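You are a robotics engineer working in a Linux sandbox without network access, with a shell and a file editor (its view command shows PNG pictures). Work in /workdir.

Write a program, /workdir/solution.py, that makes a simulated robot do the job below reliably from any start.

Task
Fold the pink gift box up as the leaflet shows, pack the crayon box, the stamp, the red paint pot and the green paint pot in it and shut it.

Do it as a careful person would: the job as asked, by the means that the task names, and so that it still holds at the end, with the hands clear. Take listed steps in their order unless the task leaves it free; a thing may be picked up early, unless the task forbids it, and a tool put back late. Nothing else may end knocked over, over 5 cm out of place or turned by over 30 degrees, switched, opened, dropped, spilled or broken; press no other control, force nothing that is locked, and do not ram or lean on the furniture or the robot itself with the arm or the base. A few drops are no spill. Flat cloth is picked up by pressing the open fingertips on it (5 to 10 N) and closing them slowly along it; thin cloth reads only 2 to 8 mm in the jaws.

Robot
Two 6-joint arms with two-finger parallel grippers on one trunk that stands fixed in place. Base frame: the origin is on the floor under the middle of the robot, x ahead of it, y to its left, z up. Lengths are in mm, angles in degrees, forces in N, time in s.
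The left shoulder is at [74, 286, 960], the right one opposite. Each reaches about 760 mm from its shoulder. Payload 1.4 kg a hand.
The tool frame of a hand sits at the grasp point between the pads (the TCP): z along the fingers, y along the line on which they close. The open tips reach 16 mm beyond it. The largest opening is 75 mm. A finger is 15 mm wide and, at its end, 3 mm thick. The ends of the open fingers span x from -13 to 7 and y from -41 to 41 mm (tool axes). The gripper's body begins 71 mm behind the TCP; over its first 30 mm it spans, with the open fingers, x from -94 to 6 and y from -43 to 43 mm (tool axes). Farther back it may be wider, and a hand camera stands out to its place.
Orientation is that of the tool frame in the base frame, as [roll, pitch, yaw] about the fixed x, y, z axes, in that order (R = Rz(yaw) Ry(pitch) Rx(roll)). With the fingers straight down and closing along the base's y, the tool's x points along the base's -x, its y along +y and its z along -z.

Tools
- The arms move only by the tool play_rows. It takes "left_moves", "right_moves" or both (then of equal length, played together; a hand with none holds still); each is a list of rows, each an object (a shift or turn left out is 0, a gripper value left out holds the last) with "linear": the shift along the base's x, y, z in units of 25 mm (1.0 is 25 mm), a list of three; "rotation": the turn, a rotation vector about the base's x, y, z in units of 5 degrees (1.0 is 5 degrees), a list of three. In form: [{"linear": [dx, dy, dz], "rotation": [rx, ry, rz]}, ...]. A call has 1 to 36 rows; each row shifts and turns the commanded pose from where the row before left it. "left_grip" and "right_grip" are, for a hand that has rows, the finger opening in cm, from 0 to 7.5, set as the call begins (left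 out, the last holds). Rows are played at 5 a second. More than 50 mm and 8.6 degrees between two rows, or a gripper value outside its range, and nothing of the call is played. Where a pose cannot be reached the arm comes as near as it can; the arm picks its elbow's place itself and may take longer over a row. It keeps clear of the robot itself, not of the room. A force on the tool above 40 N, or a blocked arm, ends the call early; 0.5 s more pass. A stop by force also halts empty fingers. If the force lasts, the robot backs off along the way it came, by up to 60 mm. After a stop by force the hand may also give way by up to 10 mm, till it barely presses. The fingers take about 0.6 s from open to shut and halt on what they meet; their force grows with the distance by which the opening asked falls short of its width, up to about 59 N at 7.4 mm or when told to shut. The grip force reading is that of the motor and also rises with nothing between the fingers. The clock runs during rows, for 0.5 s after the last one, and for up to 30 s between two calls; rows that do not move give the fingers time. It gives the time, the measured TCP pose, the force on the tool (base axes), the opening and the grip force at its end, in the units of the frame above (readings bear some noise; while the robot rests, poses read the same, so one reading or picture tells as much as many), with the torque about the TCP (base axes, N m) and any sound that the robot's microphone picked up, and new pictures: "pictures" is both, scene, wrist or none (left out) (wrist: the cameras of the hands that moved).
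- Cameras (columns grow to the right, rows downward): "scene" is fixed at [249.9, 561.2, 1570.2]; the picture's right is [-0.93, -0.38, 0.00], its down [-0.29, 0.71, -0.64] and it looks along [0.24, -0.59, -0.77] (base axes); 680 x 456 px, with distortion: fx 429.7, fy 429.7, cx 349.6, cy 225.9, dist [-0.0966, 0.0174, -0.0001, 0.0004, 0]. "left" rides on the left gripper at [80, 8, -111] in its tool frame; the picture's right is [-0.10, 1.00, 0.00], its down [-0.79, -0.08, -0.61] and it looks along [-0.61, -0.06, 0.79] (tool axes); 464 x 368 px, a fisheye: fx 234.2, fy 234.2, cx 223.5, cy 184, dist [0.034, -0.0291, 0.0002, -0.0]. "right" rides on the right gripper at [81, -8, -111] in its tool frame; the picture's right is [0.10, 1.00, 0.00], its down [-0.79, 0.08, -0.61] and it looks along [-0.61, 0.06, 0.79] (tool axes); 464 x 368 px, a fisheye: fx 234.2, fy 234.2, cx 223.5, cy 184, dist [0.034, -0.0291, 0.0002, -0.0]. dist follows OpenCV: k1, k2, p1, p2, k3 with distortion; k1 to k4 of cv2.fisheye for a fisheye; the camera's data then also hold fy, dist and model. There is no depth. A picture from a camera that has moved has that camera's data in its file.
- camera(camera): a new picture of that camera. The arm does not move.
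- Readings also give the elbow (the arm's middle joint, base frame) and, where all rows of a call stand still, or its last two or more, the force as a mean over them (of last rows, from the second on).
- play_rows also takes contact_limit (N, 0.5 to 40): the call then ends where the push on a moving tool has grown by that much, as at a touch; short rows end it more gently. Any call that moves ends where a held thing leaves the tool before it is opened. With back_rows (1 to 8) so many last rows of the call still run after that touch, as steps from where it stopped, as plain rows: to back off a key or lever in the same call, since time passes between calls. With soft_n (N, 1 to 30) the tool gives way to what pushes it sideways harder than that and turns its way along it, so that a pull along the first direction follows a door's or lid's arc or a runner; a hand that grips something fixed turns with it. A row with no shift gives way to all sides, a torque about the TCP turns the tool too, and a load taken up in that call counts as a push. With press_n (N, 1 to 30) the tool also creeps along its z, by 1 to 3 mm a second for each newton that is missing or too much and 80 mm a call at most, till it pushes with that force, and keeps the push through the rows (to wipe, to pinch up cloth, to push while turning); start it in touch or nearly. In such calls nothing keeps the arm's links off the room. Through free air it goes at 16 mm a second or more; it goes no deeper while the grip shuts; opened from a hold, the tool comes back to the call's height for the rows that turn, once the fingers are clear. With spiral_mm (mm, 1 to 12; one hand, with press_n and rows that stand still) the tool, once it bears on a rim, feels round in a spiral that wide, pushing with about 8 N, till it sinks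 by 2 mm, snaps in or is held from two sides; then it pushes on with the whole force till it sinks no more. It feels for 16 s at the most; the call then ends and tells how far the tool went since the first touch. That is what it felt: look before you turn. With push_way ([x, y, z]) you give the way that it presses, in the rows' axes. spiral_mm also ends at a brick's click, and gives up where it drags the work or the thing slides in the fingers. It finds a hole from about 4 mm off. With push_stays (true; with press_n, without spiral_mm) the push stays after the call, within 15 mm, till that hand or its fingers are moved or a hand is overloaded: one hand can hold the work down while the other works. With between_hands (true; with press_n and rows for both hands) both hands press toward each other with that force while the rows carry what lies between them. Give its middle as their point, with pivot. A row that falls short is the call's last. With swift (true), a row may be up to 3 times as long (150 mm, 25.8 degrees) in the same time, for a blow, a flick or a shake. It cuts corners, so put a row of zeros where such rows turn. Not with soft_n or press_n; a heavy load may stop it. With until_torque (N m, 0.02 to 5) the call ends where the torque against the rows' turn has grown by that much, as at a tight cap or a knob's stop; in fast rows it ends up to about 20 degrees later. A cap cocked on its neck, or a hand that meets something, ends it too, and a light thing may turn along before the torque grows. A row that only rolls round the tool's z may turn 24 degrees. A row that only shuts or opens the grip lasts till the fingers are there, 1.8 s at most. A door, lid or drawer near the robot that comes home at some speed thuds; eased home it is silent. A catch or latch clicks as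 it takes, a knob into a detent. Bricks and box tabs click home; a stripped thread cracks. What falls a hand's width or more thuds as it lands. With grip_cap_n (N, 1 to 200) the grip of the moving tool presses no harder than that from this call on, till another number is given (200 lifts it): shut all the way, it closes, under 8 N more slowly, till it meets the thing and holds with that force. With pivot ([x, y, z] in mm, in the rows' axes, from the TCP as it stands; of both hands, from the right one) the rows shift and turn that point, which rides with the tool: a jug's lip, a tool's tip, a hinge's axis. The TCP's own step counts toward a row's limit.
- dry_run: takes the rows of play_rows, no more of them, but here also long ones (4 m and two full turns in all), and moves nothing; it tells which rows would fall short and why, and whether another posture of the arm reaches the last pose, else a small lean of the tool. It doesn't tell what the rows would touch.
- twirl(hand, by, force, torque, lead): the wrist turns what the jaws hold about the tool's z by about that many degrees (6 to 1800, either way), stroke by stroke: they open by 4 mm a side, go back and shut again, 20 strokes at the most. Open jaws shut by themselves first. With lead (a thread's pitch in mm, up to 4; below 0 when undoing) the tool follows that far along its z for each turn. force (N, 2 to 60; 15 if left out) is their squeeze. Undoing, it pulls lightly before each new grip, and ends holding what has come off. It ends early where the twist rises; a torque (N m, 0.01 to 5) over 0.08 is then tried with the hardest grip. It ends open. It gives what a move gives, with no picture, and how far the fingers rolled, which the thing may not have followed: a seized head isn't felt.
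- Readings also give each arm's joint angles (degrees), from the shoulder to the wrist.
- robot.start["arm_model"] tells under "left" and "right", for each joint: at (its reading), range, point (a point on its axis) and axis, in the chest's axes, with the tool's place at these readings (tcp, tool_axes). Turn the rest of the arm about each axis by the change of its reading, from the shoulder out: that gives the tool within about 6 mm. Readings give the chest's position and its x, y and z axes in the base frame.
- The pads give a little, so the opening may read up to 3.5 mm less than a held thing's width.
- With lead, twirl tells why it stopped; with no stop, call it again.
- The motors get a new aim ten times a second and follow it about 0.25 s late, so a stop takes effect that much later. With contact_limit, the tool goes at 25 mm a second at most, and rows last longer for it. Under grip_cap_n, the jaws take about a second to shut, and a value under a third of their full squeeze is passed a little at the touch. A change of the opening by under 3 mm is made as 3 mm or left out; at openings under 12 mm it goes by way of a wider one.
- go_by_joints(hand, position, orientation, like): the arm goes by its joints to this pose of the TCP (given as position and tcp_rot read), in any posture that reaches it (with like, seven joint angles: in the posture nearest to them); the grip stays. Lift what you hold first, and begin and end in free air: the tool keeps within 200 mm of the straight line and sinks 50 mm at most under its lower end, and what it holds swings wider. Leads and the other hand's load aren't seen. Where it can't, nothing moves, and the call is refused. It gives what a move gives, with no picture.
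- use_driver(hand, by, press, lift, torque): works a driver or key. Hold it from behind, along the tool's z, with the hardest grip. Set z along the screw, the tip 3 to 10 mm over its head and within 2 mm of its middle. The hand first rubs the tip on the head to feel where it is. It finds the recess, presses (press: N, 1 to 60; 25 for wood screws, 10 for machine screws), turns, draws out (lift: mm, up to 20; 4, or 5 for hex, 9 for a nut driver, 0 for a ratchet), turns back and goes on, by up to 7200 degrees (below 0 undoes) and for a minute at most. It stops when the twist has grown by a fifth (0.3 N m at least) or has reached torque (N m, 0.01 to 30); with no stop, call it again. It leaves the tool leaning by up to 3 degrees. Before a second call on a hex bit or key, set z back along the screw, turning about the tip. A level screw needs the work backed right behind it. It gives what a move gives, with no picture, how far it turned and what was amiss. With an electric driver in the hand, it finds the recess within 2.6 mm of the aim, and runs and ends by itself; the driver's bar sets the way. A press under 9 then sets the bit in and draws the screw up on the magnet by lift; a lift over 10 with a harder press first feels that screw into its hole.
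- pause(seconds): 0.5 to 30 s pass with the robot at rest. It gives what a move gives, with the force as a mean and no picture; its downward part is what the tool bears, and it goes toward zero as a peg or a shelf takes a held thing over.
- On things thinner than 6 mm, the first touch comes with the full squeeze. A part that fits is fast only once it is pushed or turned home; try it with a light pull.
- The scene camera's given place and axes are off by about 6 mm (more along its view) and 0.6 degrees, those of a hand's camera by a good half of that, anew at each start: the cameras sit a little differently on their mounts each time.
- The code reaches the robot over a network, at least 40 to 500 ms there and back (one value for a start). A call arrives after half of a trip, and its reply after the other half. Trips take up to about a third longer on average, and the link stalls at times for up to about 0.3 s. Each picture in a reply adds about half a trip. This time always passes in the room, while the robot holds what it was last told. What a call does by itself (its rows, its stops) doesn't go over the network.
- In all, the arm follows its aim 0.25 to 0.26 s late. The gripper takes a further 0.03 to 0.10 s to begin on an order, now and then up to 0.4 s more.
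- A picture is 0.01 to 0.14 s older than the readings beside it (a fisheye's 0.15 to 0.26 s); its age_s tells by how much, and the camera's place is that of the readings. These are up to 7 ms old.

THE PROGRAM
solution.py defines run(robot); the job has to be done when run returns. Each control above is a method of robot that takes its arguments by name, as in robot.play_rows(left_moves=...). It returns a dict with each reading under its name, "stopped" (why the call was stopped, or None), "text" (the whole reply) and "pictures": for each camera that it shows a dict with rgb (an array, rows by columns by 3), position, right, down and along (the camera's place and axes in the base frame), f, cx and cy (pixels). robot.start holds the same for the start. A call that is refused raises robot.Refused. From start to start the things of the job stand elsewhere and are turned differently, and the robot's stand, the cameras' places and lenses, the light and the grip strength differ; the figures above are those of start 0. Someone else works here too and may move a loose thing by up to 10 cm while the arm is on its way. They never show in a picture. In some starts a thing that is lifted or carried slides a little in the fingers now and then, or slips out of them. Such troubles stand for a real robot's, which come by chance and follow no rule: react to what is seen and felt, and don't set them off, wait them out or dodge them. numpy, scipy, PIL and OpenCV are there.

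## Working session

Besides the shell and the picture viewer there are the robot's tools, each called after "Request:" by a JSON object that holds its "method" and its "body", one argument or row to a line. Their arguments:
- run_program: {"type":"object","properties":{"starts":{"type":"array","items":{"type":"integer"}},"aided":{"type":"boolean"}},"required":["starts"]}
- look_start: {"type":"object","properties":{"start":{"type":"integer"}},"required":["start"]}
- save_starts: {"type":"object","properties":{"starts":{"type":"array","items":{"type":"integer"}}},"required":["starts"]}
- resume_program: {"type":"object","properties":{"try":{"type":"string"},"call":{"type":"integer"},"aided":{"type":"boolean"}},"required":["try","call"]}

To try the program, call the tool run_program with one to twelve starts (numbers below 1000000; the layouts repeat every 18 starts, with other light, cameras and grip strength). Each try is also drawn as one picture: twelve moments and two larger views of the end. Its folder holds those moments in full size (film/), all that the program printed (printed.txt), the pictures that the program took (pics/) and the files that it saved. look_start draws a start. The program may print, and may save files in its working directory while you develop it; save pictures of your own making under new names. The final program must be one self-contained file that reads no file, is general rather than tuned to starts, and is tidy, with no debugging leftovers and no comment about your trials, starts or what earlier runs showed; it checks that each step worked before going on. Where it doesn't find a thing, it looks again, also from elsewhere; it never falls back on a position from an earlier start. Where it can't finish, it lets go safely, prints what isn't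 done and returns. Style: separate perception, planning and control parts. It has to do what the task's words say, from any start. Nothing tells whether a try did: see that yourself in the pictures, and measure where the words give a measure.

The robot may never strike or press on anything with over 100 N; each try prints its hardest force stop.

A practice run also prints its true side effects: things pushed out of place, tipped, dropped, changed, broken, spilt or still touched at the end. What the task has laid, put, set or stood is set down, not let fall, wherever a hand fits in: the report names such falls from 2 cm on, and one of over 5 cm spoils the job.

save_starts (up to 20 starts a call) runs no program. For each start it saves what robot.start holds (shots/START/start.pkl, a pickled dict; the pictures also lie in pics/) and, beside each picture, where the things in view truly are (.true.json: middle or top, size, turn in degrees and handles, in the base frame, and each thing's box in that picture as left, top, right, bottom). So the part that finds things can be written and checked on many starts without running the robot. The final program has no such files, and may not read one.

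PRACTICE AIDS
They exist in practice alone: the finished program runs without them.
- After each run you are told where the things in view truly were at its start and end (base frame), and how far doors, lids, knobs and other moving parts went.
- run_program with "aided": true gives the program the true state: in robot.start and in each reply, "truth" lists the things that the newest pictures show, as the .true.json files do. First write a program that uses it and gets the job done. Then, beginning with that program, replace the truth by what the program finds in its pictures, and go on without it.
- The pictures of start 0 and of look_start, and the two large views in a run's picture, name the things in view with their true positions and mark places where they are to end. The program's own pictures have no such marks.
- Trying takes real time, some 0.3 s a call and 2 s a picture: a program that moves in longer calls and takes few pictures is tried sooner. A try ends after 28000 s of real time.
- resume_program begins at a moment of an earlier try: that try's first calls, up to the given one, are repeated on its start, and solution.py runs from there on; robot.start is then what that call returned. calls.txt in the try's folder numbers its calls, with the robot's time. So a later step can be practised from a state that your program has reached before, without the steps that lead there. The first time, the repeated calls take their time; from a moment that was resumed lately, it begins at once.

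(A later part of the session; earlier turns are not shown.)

```bash
cd /workdir; cat src/1_see.py
```

```text
# ======================================================================================
# Perception
# ======================================================================================

FINGERTIP = vec(7, 2, 16)       # the corner of a finger that its camera sees; y is counted from the pad


def camera_mount(hand):
    side = mirror(hand)
    u, _, v = np.linalg.svd(np.array([[-0.098 * side, -0.787, -0.609], [0.995, -0.078 * side, -0.06 * side],
                                      [0, -0.612, 0.791]]))
    return vec(80, 8 * side, -111), u @ v


def sample(image, pixels, outside=np.nan):
    """The image's values at these pixels."""
    flat = pixels.reshape(-1, 2).astype(np.float32)
    padded = np.pad(flat, ((0, -len(flat) % 512 or 512), (0, 0))).reshape(-1, 512, 2)
    values = cv2.remap(image, padded, None, cv2.INTER_LINEAR, borderMode=cv2.BORDER_CONSTANT,
                       borderValue=(outside,) * 3)
    return values.reshape(-1, *image.shape[2:])[:len(flat)].reshape(*pixels.shape[:-1], *image.shape[2:])


def disc(size):
    return cv2.getStructuringElement(cv2.MORPH_ELLIPSE, (size, size))


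class View:
    """One picture, with its lens, its place and the colour measures that are read from it."""

    def __init__(self, picture):
        self.fisheye = picture['model'] == 'fisheye'
        self.k = np.array(picture['dist'], float)
        self.focal, self.centre = vec(picture['f'], picture['fy']), vec(picture['cx'], picture['cy'])
        u, _, v = np.linalg.svd(np.column_stack([picture['right'], picture['down'], picture['along']]))
        self.eye, self.axes = np.array(picture['position'], float), u @ v
        self.rgb = cv2.GaussianBlur(np.asarray(picture['rgb'], np.float32), (0, 0), 0.7)
        self.value = self.rgb.max(-1)
        magenta = self.rgb[..., 0] + self.rgb[..., 2] - 2 * self.rgb[..., 1]
        smooth = cv2.GaussianBlur(magenta, (0, 0), 1.2)
        grey = (smooth > -0.08 * self.value - 3) & (smooth < 0.24 * self.value + 5)
        dark = (grey & (self.value < 0.42 * np.percentile(self.value, 90))).astype(np.uint8)
        robot = cv2.dilate(cv2.morphologyEx(dark, cv2.MORPH_OPEN, disc(9)), disc(17)) & dark
        self.hidden = cv2.dilate(robot, disc(5)) > 0
        self.magenta = np.where(self.hidden, np.nan, magenta).astype(np.float32)
        pink = np.clip((magenta / (self.value + 60) - 0.04) / 0.08, 0, 1)
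        self.pink = cv2.GaussianBlur(np.where(self.hidden, 0, 2 * pink - 1).astype(np.float32), (0, 0), 2)

    def lens(self, points):
        """Pixels of points given in the camera's axes."""
        k = self.k
        if self.fisheye:
            radius = np.hypot(points[..., 0], points[..., 1]) + 1e-9
            angle = np.arctan2(radius, points[..., 2])
            bent = np.where(angle > 1.3, 9, angle * np.polyval([*k[::-1], 1], angle * angle))
            return points[..., :2] * (bent / radius)[..., None] * self.focal + self.centre
        flat = points[..., :2] / np.maximum(points[..., 2:], 1e-3)
        square = np.minimum((flat * flat).sum(-1, keepdims=True), 2.0)
        return flat * np.polyval([k[4], k[1], k[0], 1], square) * self.focal + self.centre

    def project(self, points):
        return self.lens((points - self.eye) @ self.axes)


def fingertip_error(view, hand, gap):
    """How far the fingertips lie from where the camera's given mount puts them, or None if unclear."""
    place, axes = camera_mount(hand)
    tips = np.array([FINGERTIP * [1, side, 1] + [0, side * gap / 2, 0] for side in (-1, 1)])
    found = []
    for x0, y0 in view.lens((tips - place) @ axes).round().astype(int) - [30, 22]:
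        patch = cv2.resize(view.value[y0:y0 + 56, x0:x0 + 60], None, fx=4, fy=4, interpolation=cv2.INTER_CUBIC)
        finger, ground = np.percentile(patch[-30:], 12), np.median(patch[:60])
        labels = cv2.connectedComponents((patch < (finger + ground) / 2).astype(np.uint8))[1]
        if ground - finger < 60 or not labels[-1].any():
            return None
        rows, columns = np.nonzero(labels == np.bincount(labels[-1][labels[-1] > 0]).argmax())
        top = rows.min()
        if top < 4 or np.ptp(columns[rows < top + 24]) > 50:
            return None
        found.append([x0 + (columns[rows < top + 10].mean() + 0.5) / 4 - 0.5, y0 + (top + 0.5) / 4 - 0.5])
    fit = least_squares(lambda shift: (view.lens((tips + shift - place) @ axes) - found).ravel(), np.zeros(3))
    return fit.x if abs(fit.fun).max() < 1 and np.linalg.norm(fit.x) < 16 else None


# Spread of an arm's errors: joint zeros, tool pose, give under torque, backlash, pose of the arm's foot.
ARM_SPREAD = np.array([[1, 1, 1, 3, 3, 3], [4, 4, 4, 0.5, 0.5, 0.5], [0.01, 0.1, 0.2, 0.5, 0.5, 0.5],
                       [0.01, 0.01, 0.01, 0.2, 0.3, 0.3], [8, 8, 8, 0.6, 0.6, 0.6]])


def erring_pose(errors, q, hand, torques):
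    """The true pose of the frame that carries the camera, given the arm's errors."""
    zeros, tool, give, backlash, foot = errors.reshape(5, 6) * ARM_SPREAD
    position, rotation = forward(q + zeros + give * torques + backlash * np.tanh(torques / 0.05), hand)
    base, tilt = shoulder(hand) - 60 * UP, turn(foot[3:])
    return base + tilt @ (position + rotation @ tool[:3] - base) + foot[:3], tilt @ rotation @ turn(tool[3:])


class Outline:
    """The edges of the box that a view should show: steps from pink to not pink, and cut edges on pink."""

    def __init__(self, view, box, angles, chosen):
        rotations, shifts = panel_frames(angles)
        self.origin = vec(box[0], box[1], TABLE)
        self.rotations, self.shifts = rot_z(box[2]) @ rotations, shifts @ rot_z(box[2]).T + self.origin
        frames = self.rotations[BLANK.frame[chosen]]
        point = np.einsum('nij,nj->ni', frames, BLANK.point[chosen]) + self.shifts[BLANK.frame[chosen]]
        out, face, slot = np.einsum('nij,nj->ni', frames, BLANK.out[chosen]), frames[..., 2], BLANK.slot[chosen]
        distance = np.linalg.norm(view.eye - point, axis=1)
        toward, along = (view.eye - point) / distance[:, None], np.cross(face, out)
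        across = unit(np.cross(along, toward))
        width = np.where(slot, 5 * abs((out * across).sum(1)), CARD * abs((face * across).sum(1)))
        beside = across * (width / 2 + 2.5 * distance / view.focal[0])[:, None]
        hits = BLANK.first_hit(self.rotations, self.shifts, view.eye,
                               np.vstack([point, point - beside, point + beside])).reshape(3, -1)
        before, behind = np.isfinite(hits[1]), np.isfinite(hits[2])
        cut_shows = BLANK.cut[chosen] & ((toward * out).sum(1) > 0.15) | slot
        step = (before != behind) & (abs((along * toward).sum(1)) < 0.93)
        line = before & behind & cut_shows & (width * view.focal[0] / distance > 1.3)
        keep = (step | line) & (hits[0] > 1 - 4 / distance)
        across *= np.where(before, 1, -1)[:, None]
        point += across * (width * np.where(line, 0, np.where(cut_shows, -0.17, 0.5)))[:, None]
        self.point, self.across, self.line = point[keep], across[keep], line[keep]
        self.rides_on = BLANK.rides_on[chosen][keep]
        self.pixel = view.project(self.point)
        tangent = unit(view.project(self.point + along[keep]) - self.pixel)
        self.normal = tangent[:, ::-1] * [1, -1]
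        self.scale = ((view.project(self.point + self.across) - self.pixel) * self.normal).sum(1)
        self.normal *= np.sign(self.scale)[:, None]
        self.scale = abs(self.scale)
        self.width = width[keep] * self.scale

    def measure(self, view, span):
        """Per point: how far off (pixels) the best edge within span lies, if there is one, and if it is in sight."""
        span = np.broadcast_to(span, len(self.point))
        offsets = np.arange(-np.ceil(span.max(initial=1)), np.ceil(span.max(initial=1)) + 0.1, 0.5)
        centre = self.pixel[:, None] + self.normal[:, None] * offsets[:, None]
        reach = (self.normal * np.where(self.line, self.width / 2 + 2.2, 2)[:, None])[:, None]
        near, middle, far = (sample(view.magenta, centre + k * reach) for k in (-1, 0, 1))
        rim, line = np.minimum(near, far), self.line[:, None]
        response = np.where(line, (near + far) / 2 - middle, near - far)
        clear = np.where(line, (rim > 15) & (rim - middle > 0.2 * (rim + 20)),
                         (near > 12) & (near - far > 0.45 * (abs(near) + abs(far) + 20)))
        away = abs(offsets) / span[:, None]
        merit = np.where(clear & (away <= 1), response * (1 - 0.4 * away ** 2), 0)
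        best = merit.argmax(1)
        peak = np.where(clear & (abs(offsets - offsets[best][:, None]) < 2.1), response, 0)
        weight = np.maximum(peak - 0.7 * peak.max(1, keepdims=True), 0)
        return (weight @ offsets / (weight.sum(1) + 1e-9), merit.max(1) > 0,
                np.isfinite(response[:, len(offsets) // 2]))

    def slopes(self, view):
        """How each point's pixel moves with the camera's pose, and with the box's pose and its angles."""
        def about(origin):
            return np.radians(np.cross(self.point - origin, self.across))

        columns = [self.across[:, 0], self.across[:, 1], about(self.origin)[:, 2]]
        for j, (_, point, out) in enumerate(HINGES.values()):
            rotation = self.rotations[j + 1]
            swing = about(rotation @ vec(*point, 0) + self.shifts[j + 1]) @ rotation @ vec(out[1], -out[0], 0)
            columns.append(swing * self.rides_on[:, j])
        scale = self.scale[:, None]
        return -np.hstack([self.across, about(view.eye)]) * scale, np.column_stack(columns) * scale


def search_box(view, box, angles, reach, swing, fine=False):
    """The box's place within reach and swing that best parts pink from not pink, and how well it does."""
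    outline = Outline(view, box, angles, slice(None, None, 2))
    point, across = outline.point[~outline.line] - outline.origin, outline.across[~outline.line]
    step = 4 if fine else 10
    grid = np.arange(-np.ceil(reach / step), np.ceil(reach / step) + 1) * step
    shifts = np.stack(np.meshgrid(grid, grid, [0]), -1).reshape(-1, 1, 3)
    best = (-np.inf, box)
    for yaw in np.arange(-np.ceil(swing * 3 / step), np.ceil(swing * 3 / step) + 1) * step / 3:
        inside, outside = (
            sample(view.pink, view.project((point + k * step * across) @ rot_z(yaw).T + outline.origin + shifts), 0)
            for k in (-1, 1))
        score = (np.minimum(inside, -outside) + 0.5 * (inside - outside)).sum(1) / (2 * len(point))
        score -= 0.02 * ((shifts[:, 0] ** 2).sum(1) / reach ** 2 + (yaw / swing) ** 2)
        if score.max() > best[0]:
            best = (score.max(), box + [*shifts[score.argmax(), 0, :2], yaw])
    return best if fine else search_box(view, best[1], angles, 10, 3, True)


class Estimate:
    """A Kalman filter over both arms' errors, the box's place (x, y, yaw) and its panels' angles."""

    ARM = {'left': slice(0, 30), 'right': slice(30, 60)}
    BOX, ANGLES, SHAPE, SLOP = slice(60, 63), slice(63, 77), slice(60, 77), slice(77, 83)

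    def __init__(self):
        self.mean = np.zeros(83)
        self.cov = np.diag(np.r_[np.ones(60), 400, 400, 16, np.full(14, 0.1), np.ones(6)])
        self.tip_errors = {hand: [] for hand in HANDS}
        self.unsure = {}

    @property
    def box(self):
        return self.mean[self.BOX].copy()

    def box_frame(self):
        return vec(*self.box[:2], TABLE), rot_z(self.box[2])

    def angle(self, name):
        return self.mean[self.ANGLES][PANELS.index(name)]

    def tool_pose(self, q, hand):
        position, rotation = erring_pose(self.mean[self.ARM[hand]], q, hand, gravity_torques(q, hand))
        return position + rotation @ np.median(self.tip_errors[hand] or [np.zeros(3)], 0), rotation

    def _reset(self, index, value, spread):
        self.mean[index], self.cov[index, :], self.cov[:, index] = value, 0, 0
        self.cov[index, index] = spread ** 2

    def box_moved(self, spread, to=None):
        """The box may have shifted by about this much, from where it was or from where it was taken to."""
        if to is not None:
            self.mean[self.BOX] = to
        self.cov[self.BOX, self.BOX] += np.diag([spread, spread, spread / 3]) ** 2

    def panel_moved(self, name, guess, low=None, high=None, spread=4):
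        """The panel should now stand at about guess; with low and high, the next views search that range."""
        self._reset(63 + PANELS.index(name), guess, spread)
        if low is not None:
            self.unsure[name] = (low, high)

    def _place_camera(self, view, state, q, hand, torques):
        """Puts the view where this state has it, and tells how its pose changes with the arm's errors."""
        place, axes = camera_mount(hand)

        def camera(errors):
            position, rotation = erring_pose(errors, q, hand, torques)
            return position + rotation @ place, rotation @ axes

        errors = state[self.ARM[hand]]
        eye, frame = camera(errors)
        view.eye, view.axes = eye + state[self.SLOP][:3], turn(state[self.SLOP][3:]) @ frame
        nudged = [camera(errors + 0.01 * nudge) for nudge in np.eye(30)]
        return np.array([[*(e - eye), *turn_of(f @ frame.T)] for e, f in nudged]).T / 0.01

    def locate(self, view, hand, q):
        """Puts a hand camera's view where the arm's estimated errors have it."""
        self._place_camera(view, self.mean * (np.arange(83) < 77), q, hand, gravity_torques(q, hand))
        return view

    def _fit(self, view, state, arm, chosen, spans):
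        """Moves the state until the chosen edges fit the view. Gives it with its covariance."""
        prior = np.linalg.inv(self.cov)
        for span in spans:
            camera_slopes = self._place_camera(view, state, *arm)
            outline = Outline(view, state[self.BOX], state[self.ANGLES], chosen)
            error, found, _ = outline.measure(view, span)
            by_camera, by_shape = outline.slopes(view)
            slopes = np.zeros((len(error), len(state)))
            slopes[:, self.ARM[arm[1]]], slopes[:, self.SLOP] = by_camera @ camera_slopes, by_camera
            slopes[:, self.SHAPE] = by_shape
            step = np.zeros(len(state))
            for loose in (span, span / 2.5, span / 5):
                misfit = (error - slopes @ step) / max(loose, 0.8)
                weight = found / (1 + misfit ** 2) ** 2 / (1 + outline.scale ** 2 + (span / 4) ** 2)
                information = prior + slopes.T @ (slopes * weight[:, None])
                step = np.linalg.solve(information, slopes.T @ (weight * error) - prior @ (state - self.mean))
            state = state + step
        self._place_camera(view, state, *arm)
        return state, np.linalg.inv(information)

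    @staticmethod
    def _support(view, box, angles, chosen, span):
        """How many of the chosen edge points are found, and how many are in sight."""
        error, found, in_sight = Outline(view, box, angles, chosen).measure(view, span)
        return (found * in_sight * (1 - 0.5 * (error / span) ** 2)).sum(), in_sight.sum()

    def _scan(self, view, state, name):
        """The panel's best supported angle, or None where the view doesn't show it."""
        j = PANELS.index(name)
        angles, guess, best = state[self.ANGLES].copy(), self.angle(name), (3.0, None)
        for angles[j] in np.arange(self.unsure[name][0], self.unsure[name][1] + 1, 2.0):
            found, in_sight = self._support(view, state[self.BOX], angles, BLANK.rides_on[:, j], 3.0)
            score = found - 0.3 * in_sight - abs(angles[j] - guess) / 30
            if score > best[0]:
                best = (score, angles[j])
        return best[1]

    def _steady(self):
        return ~BLANK.rides_on[:, [PANELS.index(name) for name in self.unsure]].any(1)

    def _match(self, view, arm):
        """The state that fits the view's steady edges, and the share of them that it explains."""
        state, own = self.mean.copy(), self.ARM[arm[1]]
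        camera_slopes = self._place_camera(view, state, *arm)
        doubt = np.sqrt(np.diag(camera_slopes @ self.cov[own, own] @ camera_slopes.T)[3:].sum() * 25
                        + np.diag(self.cov)[self.BOX] @ [0.5, 0.5, 4])
        spans = (10, 6, 4, 3)
        if doubt > 6:
            state[self.BOX] = search_box(view, self.box, state[self.ANGLES], min(3 * doubt, 140), min(doubt, 30))[1]
            spans = (22, 16, 12) + spans
        state, _ = self._fit(view, state, arm, self._steady(), spans)
        found, in_sight = self._support(view, state[self.BOX], state[self.ANGLES], self._steady(), 2.5)
        self.quality = (found, in_sight, doubt)
        return state, found / max(in_sight, 30)

    def absorb(self, view, hand, q, gap):
        """Takes in a hand camera's view. False, with the box left where it was, if the view does not show it."""
        tip_error = fingertip_error(view, hand, gap) if gap > 45 else None
        if tip_error is not None:
            self.tip_errors[hand].append(tip_error)
        for i, spread in enumerate((0.6, 0.6, 0.6, 0.12, 0.12, 0.12)):
            self._reset(77 + i, 0, spread)
        arm, cov = (q, hand, gravity_torques(q, hand)), self.cov.copy()
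        state, share = self._match(view, arm)
        if share < 0.6:
            self.box_moved(35)
            elsewhere, its_share = self._match(view, arm)
            if its_share > max(0.65, share + 0.15):
                state, share = elsewhere, its_share
            else:
                self.cov = cov
        if share < 0.45:
            return False
        self._place_camera(view, state, *arm)
        for name in [name for name in PANELS if name in self.unsure]:
            angle = self._scan(view, state, name)
            if angle is not None:
                state[63 + PANELS.index(name)] = angle
                self.panel_moved(name, angle)
                del self.unsure[name]
        self.mean, self.cov = self._fit(view, state, arm, self._steady(), (4, 3, 3))
        drift = np.r_[np.zeros(63), np.full(14, 0.1), np.zeros(6)]
        drift[self.ARM[hand]][:6] = (0.04 / ARM_SPREAD[0]) ** 2
        self.cov += np.diag(drift)
        return True


def plan_view(view, image, xs, ys, height, outside=0):
    """The image as it lies on a level plane this far above the table, with rows along x and columns along y."""
    x, y = np.meshgrid(xs, ys, indexing='ij')
    return sample(image, view.project(np.stack([x, y, np.full(x.shape, TABLE + height)], -1)), outside)


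def table_edge(scene):
    """The x of the table's near edge: where the top's colour begins."""
    xs, ys = np.arange(150, 560, 3.0), np.arange(-100, 600, 5.0)
    colours = np.log(plan_view(scene, scene.rgb, xs, ys, 0) + 8)
    top = np.median(colours[(plan_view(scene, scene.magenta, xs, ys, 0) < -8) & (xs[:, None] > 340)], 0)
    shade = (colours - top).mean(-1)
    alike = (np.linalg.norm(colours - top - shade[..., None], axis=-1) < 0.06) & (abs(shade) < 0.5)
    share = cv2.morphologyEx(alike.astype(np.uint8), cv2.MORPH_OPEN, disc(5)).mean(1)
    return xs[np.argmax(share > 0.05)]


# Hue and how far it may be off, least and most saturation.
COLOURS = {'red': (0, 16, 0.5, 1), 'green': (130, 42, 0.36, 1), 'yellow': (51, 14, 0.42, 1),
           'wood': (28, 19, 0.17, 0.64), 'white': (0, 180, 0, 0.3)}


def coloured(view, name):
    """For each pixel, how surely it shows this colour on a face that is turned up to the light."""
    hue, saturation, value = cv2.split(cv2.cvtColor(view.rgb, cv2.COLOR_RGB2HSV))
    middle, off, least, most = COLOURS[name]
    lit = {'green': 0.2, 'red': 0.4}.get(name, 0.6) * np.percentile(value, 90)
    return ((abs(wrap(hue - middle)) <= off) & (saturation >= least) & (saturation <= most)) * np.minimum(
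        value / lit, 1).astype(np.float32) ** 2


def find_good(view, good, near, reach):
    """The foot and the yaw of a thing within reach of a place and at its level, or None."""
    step = 1.5 if reach < 100 else 2.5
    half = int((good.length / 2 + 20) / step)
    grid = np.arange(-half - int(reach / step), half + int(reach / step) + 1) * step
    rim, middle = (plan_view(view, coloured(view, name), near[0] + grid, near[1] + grid, near[2] + good.height)
                   for name in (good.rim, good.middle))
    x, y = np.mgrid[-half:half + 1, -half:half + 1] * step

    def share(image, zone):
        return cv2.matchTemplate(image, (zone / zone.sum()).astype(np.float32), cv2.TM_CCORR)

    best = (0.85, None)
    for yaw in range(0, good.period or 1, 3 if reach < 100 else 10):
        along, across = (abs(x * axis[0] + y * axis[1]) for axis in (cos_sin(yaw), cos_sin(yaw + 90)))
        depth = np.minimum(good.length / 2 - along, good.width / 2 - across)
        band, core = 6, 13
        if not good.period:
            depth, band, core = good.width / 2 - np.hypot(x, y), 4, 4.5
        on_rim, in_middle = share(rim, (depth >= 0) & (depth < band)), share(middle, depth >= core)
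        score = (on_rim + in_middle - 0.6 * share(rim, (depth < 0) & (depth > -6))) * (np.minimum(on_rim, in_middle) > 0.3)
        if score.max() > best[0]:
            i, j = np.unravel_index(score.argmax(), score.shape)
            best = (score.max(), (near + [grid[i + half], grid[j + half], 0], yaw))
    find_good.score = best[0]
    return best[1]
```

```bash
cd /workdir; cat solution.py dev/h.py dev/all.sh dev/mock2.py dev/mock.py dev/tr.py dev/rd.py dev/sheet.py; sed -n 78,100p src/2_plan.py
```

```text
import sys
sys.path.insert(0,'/workdir/dev')
from h import *
def shut(j):
    A=j.arms;E=j.estimate
    A.play('right',[Stroke([fence(100,110),fence(95,40)],0,35),Stroke([fence(79,38)],pace=15)])
    A.play('left',lid_approach(55)+lid_push(55,155))
    E.panel_moved('back',89,spread=2);E.panel_moved('lid',66,55,80);E.box_moved(3)
    f0=E.angle('flap');print('f0',f0)
    A.play('right',[Stroke([fence(108,62),fence(112,100),on_flap(155,f0,f0,16)],pace=25,rest=1)])
    j.glance('right');j.true('near')
    x=A.steer('right',[on_flap(155,f0,f0),on_flap(156,f0+10,f0),on_flap(157,f0+18,f0)],np.zeros(3));j.true('over')
    print('== hand-over call',j.spy.n)
    A.play('left',[Stroke([on_lid(155,clear=30)],pace=20)]);j.true('l off')
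    b,e=back_stop(22);A.play('left',b);j.st('stop','left');j.true('stop')
    for sl,f in((158,75),(159,85),(160,94),(160,101),(162,102),(164,102),(166,102),(168,101),(170,100)):
        x=A.steer('right',[on_flap(sl,f,f0)],x);j.true('%d/%d'%(sl,f),'right')
    A.play('right',[Stroke([on_flap(170,92,92)],pace=10,rest=1)]);j.true('relax')
    A.play('left',e+lid_approach(168)+lid_push(166,171));j.true('l on')
    A.play('right',[Stroke([fence(100,75),fence(110,110)],pace=20)])
    A.play('left',lid_push(171,181,4));j.true('pressed')
    A.play('left',[Stroke([on_lid(180,clear=6)],pace=10),Stroke([on_lid(180,clear=70)],pace=20,rest=3)]);j.true('off')
    j.spy.pause(seconds=20);j.true('later')
def plan(j):
    for s in ('find_box','fold_sides_and_wings','fold_front_ears','roll_front_wall','lock_front_wall','raise_back_wall','pack_goods'):
        print('==',s,'call',j.spy.n,'t',j.spy.last['t']);getattr(j,s)();j.true(s)
    print('== shut call',j.spy.n);shut(j)
def run(robot):main(robot,plan,None,3600,False)
"""practice harness: loads src/*.py, spies on the robot, keeps checkpoints"""
import glob,pickle,time,sys,os,threading
for _f in sorted(glob.glob('/workdir/src/[0-9]_*.py')):exec(compile(open(_f).read(),_f,'exec'))
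import builtins
cv2.setNumThreads(1)
LOUD=[True]
def print(*a,**k):
    t=' '.join(map(str,a))
    if LOUD[0] or any(w in t for w in('TROUBLE','WATCHDOG','calls','!!')):builtins.print(*a,**k)
    if not LOUD[0]:
        with open('log.txt','a') as f:builtins.print(*a,file=f)
np.set_printoptions(precision=1,suppress=True,linewidth=170)
TN={'front':'front wall','top':'wall top','inner':'inner wall','back':'back wall','lid':'lid','flap':'lid flap'}
for _m,_w in(('-','right'),('+','left')):TN.update({'side'+_m:_w+' side','front ear'+_m:_w+' front ear','back ear'+_m:_w+' back ear','wing'+_m:_w+' lid wing'})
SH={n:''.join(w[0] for w in n.strip('+-').split())+n[-1] if n[-1] in'+-' else n for n in PANELS}
def watchdog(spy,total,idle=400):
    t0=time.time()
    def w():
        for _ in range(100000):
            time.sleep(2)
            if time.time()-t0>total or time.time()-spy.beat>idle:
                print('WATCHDOG',flush=True);import faulthandler;faulthandler.dump_traceback(sys.stderr)
                import _thread;_thread.interrupt_main();time.sleep(20);os._exit(3)
    threading.Thread(target=w,daemon=True).start()
def key(r):return np.r_[r['t']*.3,r['left_position'],r['right_position'],r['left_finger_gap']*.3,r['right_finger_gap']*.3]
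class Spy:
    def __init__(s,robot,total=1500):
        s.r=robot;s.start=robot.start;s.Refused=robot.Refused;s.last=robot.start;s.truth={};s.fresh={};s.job=None;s.beat=time.time();s.n=0;s.blob=None;s.snaps=0
        s.note(robot.start);watchdog(s,total);s.f=open('ck.pkl','wb');s.mock=type(robot).__name__=='Mock'
    def note(s,r):
        s.beat=time.time()
        if 'left_position' in r:s.last=r
        if r.get('truth'):s.fresh={x['name']:x for x in r['truth']};s.truth.update(s.fresh)
    def keep(s):
        j=s.job
        if j is None:return
        blob=pickle.dumps(({k:v for k,v in j.__dict__.items() if k not in('arms','estimate')},j.estimate.__dict__,s.truth))
        pickle.dump((key(s.last),{k:v for k,v in j.arms.__dict__.items() if k not in('robot','estimate','readings')},None if blob==s.blob else blob,{k:v for k,v in s.last.items() if k not in('pictures','truth','arm_model')}),s.f);s.blob=blob;s.f.flush()
    def __getattr__(s,name):
        def call(**k):
            s.keep();r=getattr(s.r,name)(**k);s.note(r);s.n+=1
            for l in r['text'].split('\n'):
                if ':' not in l[:26] and 'joints allow' not in l and l.strip() and name!='camera' or any(w in l for w in('sound','click','reach','short','heard')):print('   >>',s.n,l[:170])
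            if name=='camera' and not s.mock:
                p=dict(r['pictures'][k['camera']]);p['rgb']=cv2.imencode('.png',p['rgb'])[1]
                pickle.dump(dict(cam=k['camera'],pic=p,last={k:v for k,v in s.last.items() if k!='pictures'},truth=s.truth,est=s.job.estimate.__dict__),open('snap%03d.pkl'%s.snaps,'wb'))
            s.snaps+=name=='camera'
            return r
        return call
    def restore(s,run):
        best=None
        for e in records(run):
            d=abs(e[0]-key(s.start)).max()
            if best is None or d<=best[0]+1e-6:best=(d,e)
        j=s.job;a,b,t=pickle.loads(best[1][2]);j.__dict__.update(a);j.estimate.__dict__.update(b);j.arms.__dict__.update(best[1][1]);s.truth={**t,**s.truth};print('restored %.1f'%best[0])
def records(run):
    f=open(glob.glob('/workdir/runs/%s*/ck.pkl'%(run if type(run)==str else '%03d_'%run))[0],'rb');blob=None
    for _ in range(5000):
        try:e=pickle.load(f)
        except EOFError:return
        blob=e[2] or blob;yield e[0],e[1],blob,e[3]
_aim=Arms.aim
def _aim2(s,hand,station,box):
    m=joint_margin(placed(station,box),hand)
    if m<2:print('   MARGIN',hand,round(m,1),station.point,inverse(placed(station,box),hand))
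    return _aim(s,hand,station,box)
Arms.aim=_aim2
def balls(pose,hand):
    P=arm_chain(inverse(pose,hand),hand)[0];B=[np.c_[pose[0]+HAND_BALLS[:,:3]@pose[1].T,HAND_BALLS[:,3]]]
    for a,b,r in((1,2,42),(2,3,36),(3,4,36)):B.append(np.c_[np.linspace(P[a],P[b],8),np.full(8,r)])
    return np.vstack(B)
def apart(L,R):
    a,b=balls(L,'left'),balls(R,'right');return (np.linalg.norm(a[:,None,:3]-b[None,:,:3],axis=-1)-a[:,None,3]-b[None,:,3]).min()
_rows0=Arms._rows
def _rows2(s,hand,poses,pace):
    rows=_rows0(s,hand,poses,pace)
    if DevJob.spy.mock:
        P,R=s.command[hand];o=s.command['left' if hand=='right' else 'right'];m=999
        for r in rows:
            P=P+25*vec(*r['linear']);R=turn(5*vec(*r['rotation']))@R;m=min(m,apart((P,R),o) if hand=='left' else apart(o,(P,R)))
        if m<int(os.environ.get('NEAR',15)):print('   NEAR',hand,[f.name for f in __import__('traceback').extract_stack() if '4_job' in f.filename or 'solution' in f.filename][2:],round(m),P)
    return rows
Arms._rows=_rows2
def _note(s,hand,goal,lag,extra,u):
    j=DevJob.spy.job
    if j.spy.mock:return
    print('   f',u,(goal.point-lag).round(),'lag',lag.round(),'F',(goal.force+extra)[1:],'gap %.0f gf %.0f'%(s.gap(hand),s.readings[hand+'_gripper_force']))
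    j.nf=getattr(j,'nf',0)+1
    if getattr(j,'watch',None) and j.nf%j.watch[1]==0:j.true('',j.watch[0])
Arms.note=_note
def true_box(T):b=T['pink gift box'];return vec(*b['centre'][:2],b['yaw']-180)
class DevJob(Job):
    def __init__(s,robot,run=None,total=1500):
        spy=Spy(robot,total);super().__init__(spy);spy.job=s;DevJob.spy=spy
        if run is not None and robot.start['t']>0:spy.restore(run)
    def glance(s,hand):
        E=s.estimate;un=list(E.unsure)
        if s.spy.mock:E.unsure.clear();s.arms.clicks+=1;return True
        ok=super().glance(hand);T=s.spy.truth;txt=''
        if T:
            e=E.box-true_box(T);e[2]=wrap(e[2]);F=s.spy.fresh;txt=str(e)
            for n in PANELS:
                a=F.get('pink gift box '+TN[n],{}).get('now')
                if a is not None and(n in un or abs(a-E.angle(n))>4):txt+=' %s %.0f/%.0f'%(SH[n],E.angle(n),a)
        else:txt=str(E.box)+' '.join(' %s %.0f'%(SH[n],E.angle(n)) for n in un)
        print(' see%d'%(s.spy.snaps-1),'t%.0f'%s.spy.last['t'],hand[0],'ok' if ok else 'NO','%d/%d'%E.quality[:2],txt,'?%s'%list(E.unsure) if E.unsure else '');return ok
    def spot(s,name,near,reach):
        if s.spy.mock:
            t=s.spy.truth[name];k=s.__dict__.setdefault('mk',{}).setdefault(name,[vec(*t['centre'][:2],8),t['yaw']])
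            if reach==90:k[0]=k[0]-50*unit(k[0]-vec(60,-300,8))
            if near[1]>-20:k[:]=[near,s.estimate.box[2]]
            return tuple(k)
        r=super().spot(name,near,reach);t=s.spy.fresh.get(name)
        print(' spot%d'%(s.spy.snaps-1),'t%.0f'%s.spy.last['t'],name[:5],r and(r[0],r[1],s.in_box(r[0]) if r[0][1]>-30 else ''),'err %s %.0f'%(r[0][:2]-t['centre'][:2],wrap(r[1]-t['yaw'],GOODS[name].period or 1)) if t and r else '');return r
    def carry(s,good,picking):
        g=Arms.gap
        if s.spy.mock:Arms.gap=lambda s,h:good.width
        r=super().carry(good,picking);Arms.gap=g
        return r
    def true(s,tag='',cam='scene',adopt=False):
        s.arms.picture(cam);F=s.spy.fresh;T=s.spy.truth
        A={n:F['pink gift box '+TN[n]]['now'] for n in PANELS if 'pink gift box '+TN[n] in F}
        print(' TRUE%d'%(s.spy.snaps-1),tag,true_box(T),'z',T['pink gift box']['centre'][2],' '.join('%s=%.0f'%(SH[n],a) for n,a in A.items() if abs(a-getattr(s,'shown',{}).get(n,0))>.9))
        s.shown={**getattr(s,'shown',{}),**{n:a for n,a in A.items() if abs(a-getattr(s,'shown',{}).get(n,0))>.9}}
        if adopt:
            for n,a in A.items():s.estimate.panel_moved(n,a,spread=1);s.estimate.unsure.pop(n,None)
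    def sync(s,h):
        L=s.spy.last;s.arms.readings=s.spy.go_by_joints(hand=h,position=list(L[h+'_position']),orientation=list(L[h+'_tcp_rot']),like=list(L[h+'_joint angles']))
        r=L[h+'_tcp_rot'];s.arms.command[h]=(vec(*L[h+'_position']),rot_z(r[2])@rot_y(r[1])@rot_x(r[0]))
    def st(s,tag,h):
        x=s.arms.station(h,s.estimate.box);L=s.spy.last
        print('  ',tag,h[0],'tip',x.point,'lean',-np.degrees(np.arcsin(x.attitude[:2,2])),'F',rot_z(-s.estimate.box[2])@L[h+'_ft_force'],'gap',L[h+'_finger_gap'],'gf',L[h+'_gripper_force'],'t%.0f'%L['t'])
    def trace(s,h,strokes,cam=None,skip=0):
        for i,k in enumerate(strokes):
            s.arms.play(h,[k])
            if i>=skip:
                s.st('s%d'%i,h)
                if cam:s.true('',cam)
def split(strokes,n=1):
    out=[]
    for k in strokes:
        S=k.stations
        out+=[k._replace(stations=S[i:i+n]) for i in range(0,len(S),n)] or [k]
    return out
def main(robot,plan,run=None,total=1500,loud=True):
    LOUD[0]=loud or type(robot).__name__=='Mock'
    j=DevJob(robot,run,total);t0=time.time()
    try:plan(j)
    except Trouble as e:print('TROUBLE',e)
    j.spy.keep();print('calls',j.spy.n,'t',j.spy.last['t'],'real %.0f cpu %.0f'%(time.time()-t0,time.process_time()))
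#!/bin/bash
cd /workdir
for i in ${@:-0 1 2 3 4 5 6 7 8 9 10 11 12 13 14 15 16 17}; do echo "--- $i $(timeout 100 python3 dev/mock2.py $i 2>&1 | grep -v -e '^==' -e 'MOCK DONE' -e 'mock: unr' -e TRUE -e ' tip \[' | awk '{k=$1$2$4$5; if(!(k in s)){print; s[k]=1}}' | tail -6)"; done
import sys,importlib.util
sys.path.insert(0,'/workdir/dev')
from mock import *
import h
r=Mock(int(sys.argv[1])%18)
if len(sys.argv)>2:
    E=list(h.records(sys.argv[2]));e=E[-1] if len(sys.argv)<4 else min(E,key=lambda e:abs(e[3]['t']-float(sys.argv[3])))
    r.s.update(e[3]);r.s['truth']=list(pickle.loads(e[2])[2].values());r.s['text']='';r.start=dict(r.s)
sp=importlib.util.spec_from_file_location('sol','/workdir/solution.py');m=importlib.util.module_from_spec(sp);sp.loader.exec_module(m)
os.makedirs('/tmp/mock',exist_ok=True);os.chdir('/tmp/mock');m.run(r);print('MOCK DONE')
import sys,os,pickle,json,importlib.util
sys.path.insert(0,'/workdir/dev')
from kin import *
class Mock:
    class Refused(Exception):pass
    def __init__(s,i):
        s.start=pickle.load(open(f'/workdir/shots/{i}/start.pkl','rb'));T={}
        for c in['scene','left','right']:
            for t in json.load(open(f'/workdir/shots/{i}/pics/000_{c}.true.json'))['things']:T[t['name']]=t
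        s.start['truth']=list(T.values());s.s=dict(s.start);s.s['text']='';s.n=0
    def out(s):
        s.n+=1
        if s.n>3000:raise SystemExit('too many calls')
        return dict(s.s)
    def put(s,h,P,R):
        q=ik(P,R,h)
        if margin(P,R,h)<0 and s.n!=getattr(s,'said',-1):s.said=s.n;print('   mock: unreachable',s.n,h,P.round(),None if q is None else q.round())
        s.s[h+'_position']=list(P);s.s[h+'_tcp_rot']=list(R2rpy(R))
        if q is not None:s.s[h+'_joint angles']=list(q[:2])+[0]+list(q[2:])
    def play_rows(s,**k):
        for h in('left','right'):
            rows=k.get(h+'_moves')
            if not rows:continue
            assert 1<=len(rows)<=36;json.dumps(k);n=len(rows)
            P=np.array(s.s[h+'_position']);R=rpy2R(s.s[h+'_tcp_rot'])
            for r in rows:
                d=25*np.array(r.get('linear',[0,0,0]));w=5*np.array(r.get('rotation',[0,0,0]))
                assert np.linalg.norm(d)<=50.01 and np.linalg.norm(w)<=8.61,(d,w)
                P=P+d;R=vr(w)@R;s.put(h,P,R)
            if h+'_grip' in k:assert 0<=k[h+'_grip']<=7.5;s.s[h+'_finger_gap']=k[h+'_grip']*10
        s.s['t']+=n*.2+.5;return s.out()
    def dry_run(s,**k):json.dumps(k);return {'text':'all rows can be played'}
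    def camera(s,camera):return s.out()
    def pause(s,seconds):s.s['t']+=seconds;return s.out()
    def go_by_joints(s,hand,position,orientation,like=None):s.put(hand,np.array(position),rpy2R(orientation));return s.out()
if __name__=='__main__':
    sp=importlib.util.spec_from_file_location('sol','/workdir/solution.py');m=importlib.util.module_from_spec(sp);sp.loader.exec_module(m)
    os.makedirs('/tmp/mock',exist_ok=True);os.chdir('/tmp/mock');r=Mock(int(sys.argv[1])%18)
    if len(sys.argv)>2:
        import glob;log=pickle.load(open(glob.glob('/workdir/runs/%03d_*/rig.pkl'%int(sys.argv[2]))[0],'rb'))
        e=log[-1] if len(sys.argv)<4 else min(log,key=lambda e:abs(e['t']-float(sys.argv[3])))
        for h,P in zip(('left','right'),e['key']):r.put(h,np.array(P),e['cmd'][h][1])
        r.s['t']=e['t'];r.s['truth']=list(e['truth'].values());r.start=dict(r.s)
    m.run(r);print('MOCK DONE calls',r.n,'t',r.s['t'])
import sys,pickle,glob
sys.path.insert(0,'/workdir/dev')
from h import *
def snap(run,i):return pickle.load(open(glob.glob('/workdir/runs/%s*/snap%03d.pkl'%(run,int(i)))[0],'rb'))
def angles(d):return {n:d['truth'].get('pink gift box '+TN[n],{}).get('now',0) for n in PANELS}
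if __name__=='__main__':
  for a in sys.argv[1:]:
    r,i=a.split(':');d=snap(r,i);print(a,true_box(d['truth']),' '.join('%s=%.1f'%(SH[n],v) for n,v in angles(d).items()))
import sys;sys.path.insert(0,'/workdir/dev')
from h import *
run,hand,t0,t1=sys.argv[1],sys.argv[2],float(sys.argv[3]),float(sys.argv[4]);box=vec(*map(float,sys.argv[5].split(','))) if len(sys.argv)>5 else None
last=None
for k,a,b,L in records(run):
    if t0<=L['t']<=t1:
        E=Estimate();E.__dict__.update(pickle.loads(b)[1]);bx=E.box if box is None else box
        r=L[hand+'_tcp_rot'];q=inverse((vec(*L[hand+'_position']),rot_z(r[2])@rot_y(r[1])@rot_x(r[0])),hand)
        P,R=E.tool_pose(q,hand);B=rot_z(-bx[2]);g=L[hand+'_finger_gap']
        T=[B@(P+R@vec(0,s*g/2,16)-[bx[0],bx[1],TABLE]) for s in(-1,1)]
        txt='%s %s lean %s gap %.0f gf %.0f F %s'%(T[0].round(),T[1].round(),-np.degrees(np.arcsin((B@R)[:2,2])).round(),g,L[hand+'_gripper_force'],(B@L[hand+'_ft_force']).round())
        if last is None or abs(np.r_[T[0],T[1]]-last).max()>1.5:print('t%.0f'%L['t'],txt.replace('.',''));last=np.r_[T[0],T[1]]
import sys,pickle,glob,cv2,numpy as np
run=sys.argv[1];ims=[]
for i in sys.argv[2:]:
    d=pickle.load(open(glob.glob('/workdir/runs/%s*/snap%03d.pkl'%(run,int(i)))[0],'rb'));im=cv2.imdecode(d['pic']['rgb'],1)[...,::-1].copy()
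    if d['cam']=='scene':im=cv2.resize(im[140:416,200:548],(464,368),interpolation=cv2.INTER_CUBIC)
    cv2.putText(im,i,(4,18),0,.6,(0,255,255),2);ims.append(im)
c=3 if len(ims)!=4 else 2;ims+=[ims[0]*0]*(-len(ims)%c)
cv2.imwrite('/tmp/m.png',np.vstack([np.hstack(ims[i:i+c]) for i in range(0,len(ims),c)]))
    gap = span(PINCH_LEAN, rise(PINCH_LEAN)) - (2 if last else 7)
    if upright:
        gap = span(PINCH_LEAN, angle - PINCH_LEAN)
    elif last:
        gap = max(gap, span(PINCH_LEAN, 56) - 2)

    def held(lean):
        return gap if upright else max(gap, span(lean, rise(lean)))

    strokes = [Stroke([pinned(-2.5, 75, shift=UP * z) for z in (22 + depth * cos_sin(angle)[1], 8)], 75),
               Stroke([pinned(-2.5, 75, press * k, 0.4) for k in (0, 0.05, 0.2, 0.5, 1)], pace=20),
               Stroke([pinned(-2.5, held(0), press, 0.2)], gap, 30, PINCH_GRIP),
               Stroke([pinned(lean, held(lean), press) for lean in np.linspace(0, PINCH_LEAN, 10)[1:]],
                      None, 49, PINCH_GRIP)]
    if last:
        shut = (CARD / 2 * (1 + cos_sin(end)[0]) + back * cos_sin(end)[1]) / cos_sin(end - PINCH_LEAN)[1]
        strokes += [Stroke([pinned(PINCH_LEAN, g, press - 2 * out)], g, 8, PINCH_GRIP)
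                    for g in np.linspace(gap, shut, int(np.ceil((gap - shut) / 11)) + 1)[1:]]
    wide = 62 if last else 75
    return strokes + [Stroke([pinned(20, wide, press * 0.6)], wide, 49),
                      Stroke([pinned(15, wide, -3 * UP), pinned(15, wide, shift=12 * UP),
                              pinned(0, wide, shift=75 * UP)], pace=40)], last
```

```bash
cd /workdir; ls start0/pics runs | tail -40; grep -v "^ see" runs/073_start14/log.txt | cut -c1-170 | head -120
```

```text
048_start11
049_start11
050_start11
051_start11
052_start11
053_start11
054_start11
055_start11
056_start11
057_start11
058_start11
059_start11
060_start11
061_start11
062_start11
063_start11
064_start11
065_start11
066_start11
067_start11
068_start11
069_start11
070_start0
071_start0
071_start11
072_start17
073_start0
073_start10
073_start14
073_start17
073_start3
073_start9

start0/pics:
000_left.json
000_left.png
000_right.json
000_right.png
000_scene.json
000_scene.png
== find_box call 0 t 0.0
 TRUE4 find_box [ 497.  198. -340.] z 741.0 
== fold_sides_and_wings call 8 t 12.2
 TRUE34 fold_sides_and_wings [ 361.  130. -180.] z 742.0 s-=76 s+=76 fe+=1 be+=1 w+=89
== fold_front_ears call 202 t 319.3
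 TRUE48 fold_front_ears [ 362.  130. -180.] z 742.0 front=32 top=7 inner=2 fe-=84 fe+=83
== roll_front_wall call 257 t 415.3
   f 3 [-1. 68. 77.] lag [ 1.  6. -3.] F [-2.9 -0.4] gap 46 gf 0
   f 5 [-1. 60. 73.] lag [ 1.  2. -0.] F [-4.6 -3.3] gap 46 gf 0
   f 6 [-1. 56. 70.] lag [ 1. -2. -1.] F [-4.5 -5.6] gap 46 gf 0
   f 8 [-1. 51. 64.] lag [ 1. -1.  2.] F [-3.6 -5.8] gap 46 gf 0
   f 10 [-1. 50. 55.] lag [ 1. -6.  3.] F [-2.8 -7. ] gap 38 gf 0
   f 13 [-1. 49. 45.] lag [ 1. -7.  5.] F [-1.9 -7.6] gap 38 gf 0
   f 14 [-0. 46. 41.] lag [ 0. -3. -5.] F [ -3.  -10.1] gap 35 gf 0
   f 14 [-0. 43. 40.] lag [ 0.  1. -7.] F [ -3.6 -11.2] gap 35 gf 0
   f 14 [-0. 43. 40.] lag [ 0.  1. -7.] F [ -4.2 -13. ] gap 35 gf 0
   f 14 [-0. 43. 39.] lag [ 0.  1. -7.] F [ -4.8 -14.6] gap 35 gf 0
   f 15 [ 0. 42. 38.] lag [-0.  2. -6.] F [ -5.1 -16. ] gap 35 gf 0
   f 15 [-0. 42. 37.] lag [ 0.  4. -8.] F [ -5.4 -16.9] gap 35 gf 0
   f 15 [-0. 42. 36.] lag [ 0.  4. -7.] F [ -5.2 -17.6] gap 35 gf 0
   f 15 [-0. 42. 35.] lag [ 0.  3. -6.] F [ -4.8 -17.7] gap 35 gf 1
   f 16 [-0. 43. 33.] lag [ 0.  3. -4.] F [ -4.5 -17.8] gap 34 gf 9
   >> 282 stopped in row 1 (right hand): the held thing left the tool; the commanded pose is now the measured one
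   f 19 [ 4. 47.  2.] lag [-4.  2. 23.] F [ -2.1 -10.2] gap 31 gf 3
   f 21 [ 3. 53.  4.] lag [-3.  6. 15.] F [-0.3 -2.2] gap 25 gf 17
   f 3 [ 0. 57. 81.] lag [-0. 17. -7.] F [-0.7 -0. ] gap 46 gf 0
   f 6 [ 2. 57. 65.] lag [-2.  5.  8.] F [-0.7 -0.6] gap 46 gf 0
   f 9 [ 3. 63. 49.] lag [ -3. -13.  16.] F [ 0.2 -0.4] gap 46 gf 0
   f 10 [ 3. 63. 48.] lag [ -3. -21.   6.] F [-0.6 -3.2] gap 37 gf 0
   >> 307 heard: click, click
   f 12 [ 3. 61. 47.] lag [ -3. -20.   2.] F [-3.3 -5.5] gap 37 gf 0
   f 12 [ 4. 59. 46.] lag [ -4. -18.  -6.] F [ -7.  -10.2] gap 36 gf 0
   f 15 [ 6. 34. 10.] lag [-6.  7. 30.] F [-2.2 -1.6] gap 37 gf 0
   f 15 [-3. 36. 33.] lag [ 3. 10. -4.] F [-0.9  0.6] gap 33 gf 0
   f 16 [-2. 39. 32.] lag [ 2.  7. -3.] F [-0.1  0.6] gap 33 gf 0
   f 16 [-3. 44. 33.] lag [ 3.  5. -7.] F [0.  0.3] gap 33 gf 0
   f 17 [-1. 47. 28.] lag [ 1.  1. -2.] F [ 0.  -0.2] gap 33 gf 0
   f 18 [-1. 50. 25.] lag [ 1.  2. -3.] F [0.1 0.4] gap 29 gf 0
   f 19 [-1. 52. 26.] lag [ 1.  3. -6.] F [0.1 0.4] gap 26 gf 0
   f 20 [-2. 55. 24.] lag [ 2.  3. -5.] F [0.2 0.6] gap 23 gf 0
   f 21 [ 0. 59. 22.] lag [-0.  3. -5.] F [0.4 1.1] gap 19 gf 0
   >> 321 stopped in row 1 (right hand): the force on the tool passed its limit at 40 N (the readings are from after the stop); the commanded pose is now the measured one
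   f 3 [-3. 58. 82.] lag [ 3. 16. -8.] F [-0.7  0.1] gap 46 gf 0
   f 6 [ 1. 58. 66.] lag [-1.  3.  6.] F [-1.  -0.7] gap 46 gf 0
   f 8 [ 4. 65. 49.] lag [ -4. -15.  16.] F [-0.6 -0.9] gap 46 gf 0
   f 11 [ 6. 61. 44.] lag [ -6. -17.  14.] F [-0.5 -0.6] gap 38 gf 0
   f 14 [ 4. 58. 31.] lag [ -4. -17.  14.] F [-0.1 -0.5] gap 38 gf 0
   f 16 [-1. 46. 34.] lag [ 1. -2. -1.] F [-0.5 -0.3] gap 35 gf 0
   f 16 [-2. 44. 32.] lag [ 2.  5. -7.] F [-0.3  0.3] gap 31 gf 0
   f 17 [-1. 46. 29.] lag [ 1.  3. -3.] F [-0.2 -0.2] gap 31 gf 0
   f 18 [-0. 49. 26.] lag [ 0.  2. -3.] F [-0.1  0.4] gap 28 gf 0
   f 19 [-2. 52. 26.] lag [ 2.  3. -5.] F [-0.1  0.5] gap 25 gf 0
   f 20 [-2. 56. 24.] lag [ 2.  2. -6.] F [-0.1  0.5] gap 22 gf 0
   f 21 [-0. 61. 21.] lag [ 0.  2. -4.] F [-0.1  1. ] gap 19 gf 0
 TRUE61 roll_front_wall [ 329.  134. -179.] z 742.0 front=89 top=82 inner=97 s-=89 s+=89 fe-=90 w-=87
== lock_front_wall call 364 t 580.0
TROUBLE the tabs did not click
calls 379 t 606.7 real 1254 cpu 16
```

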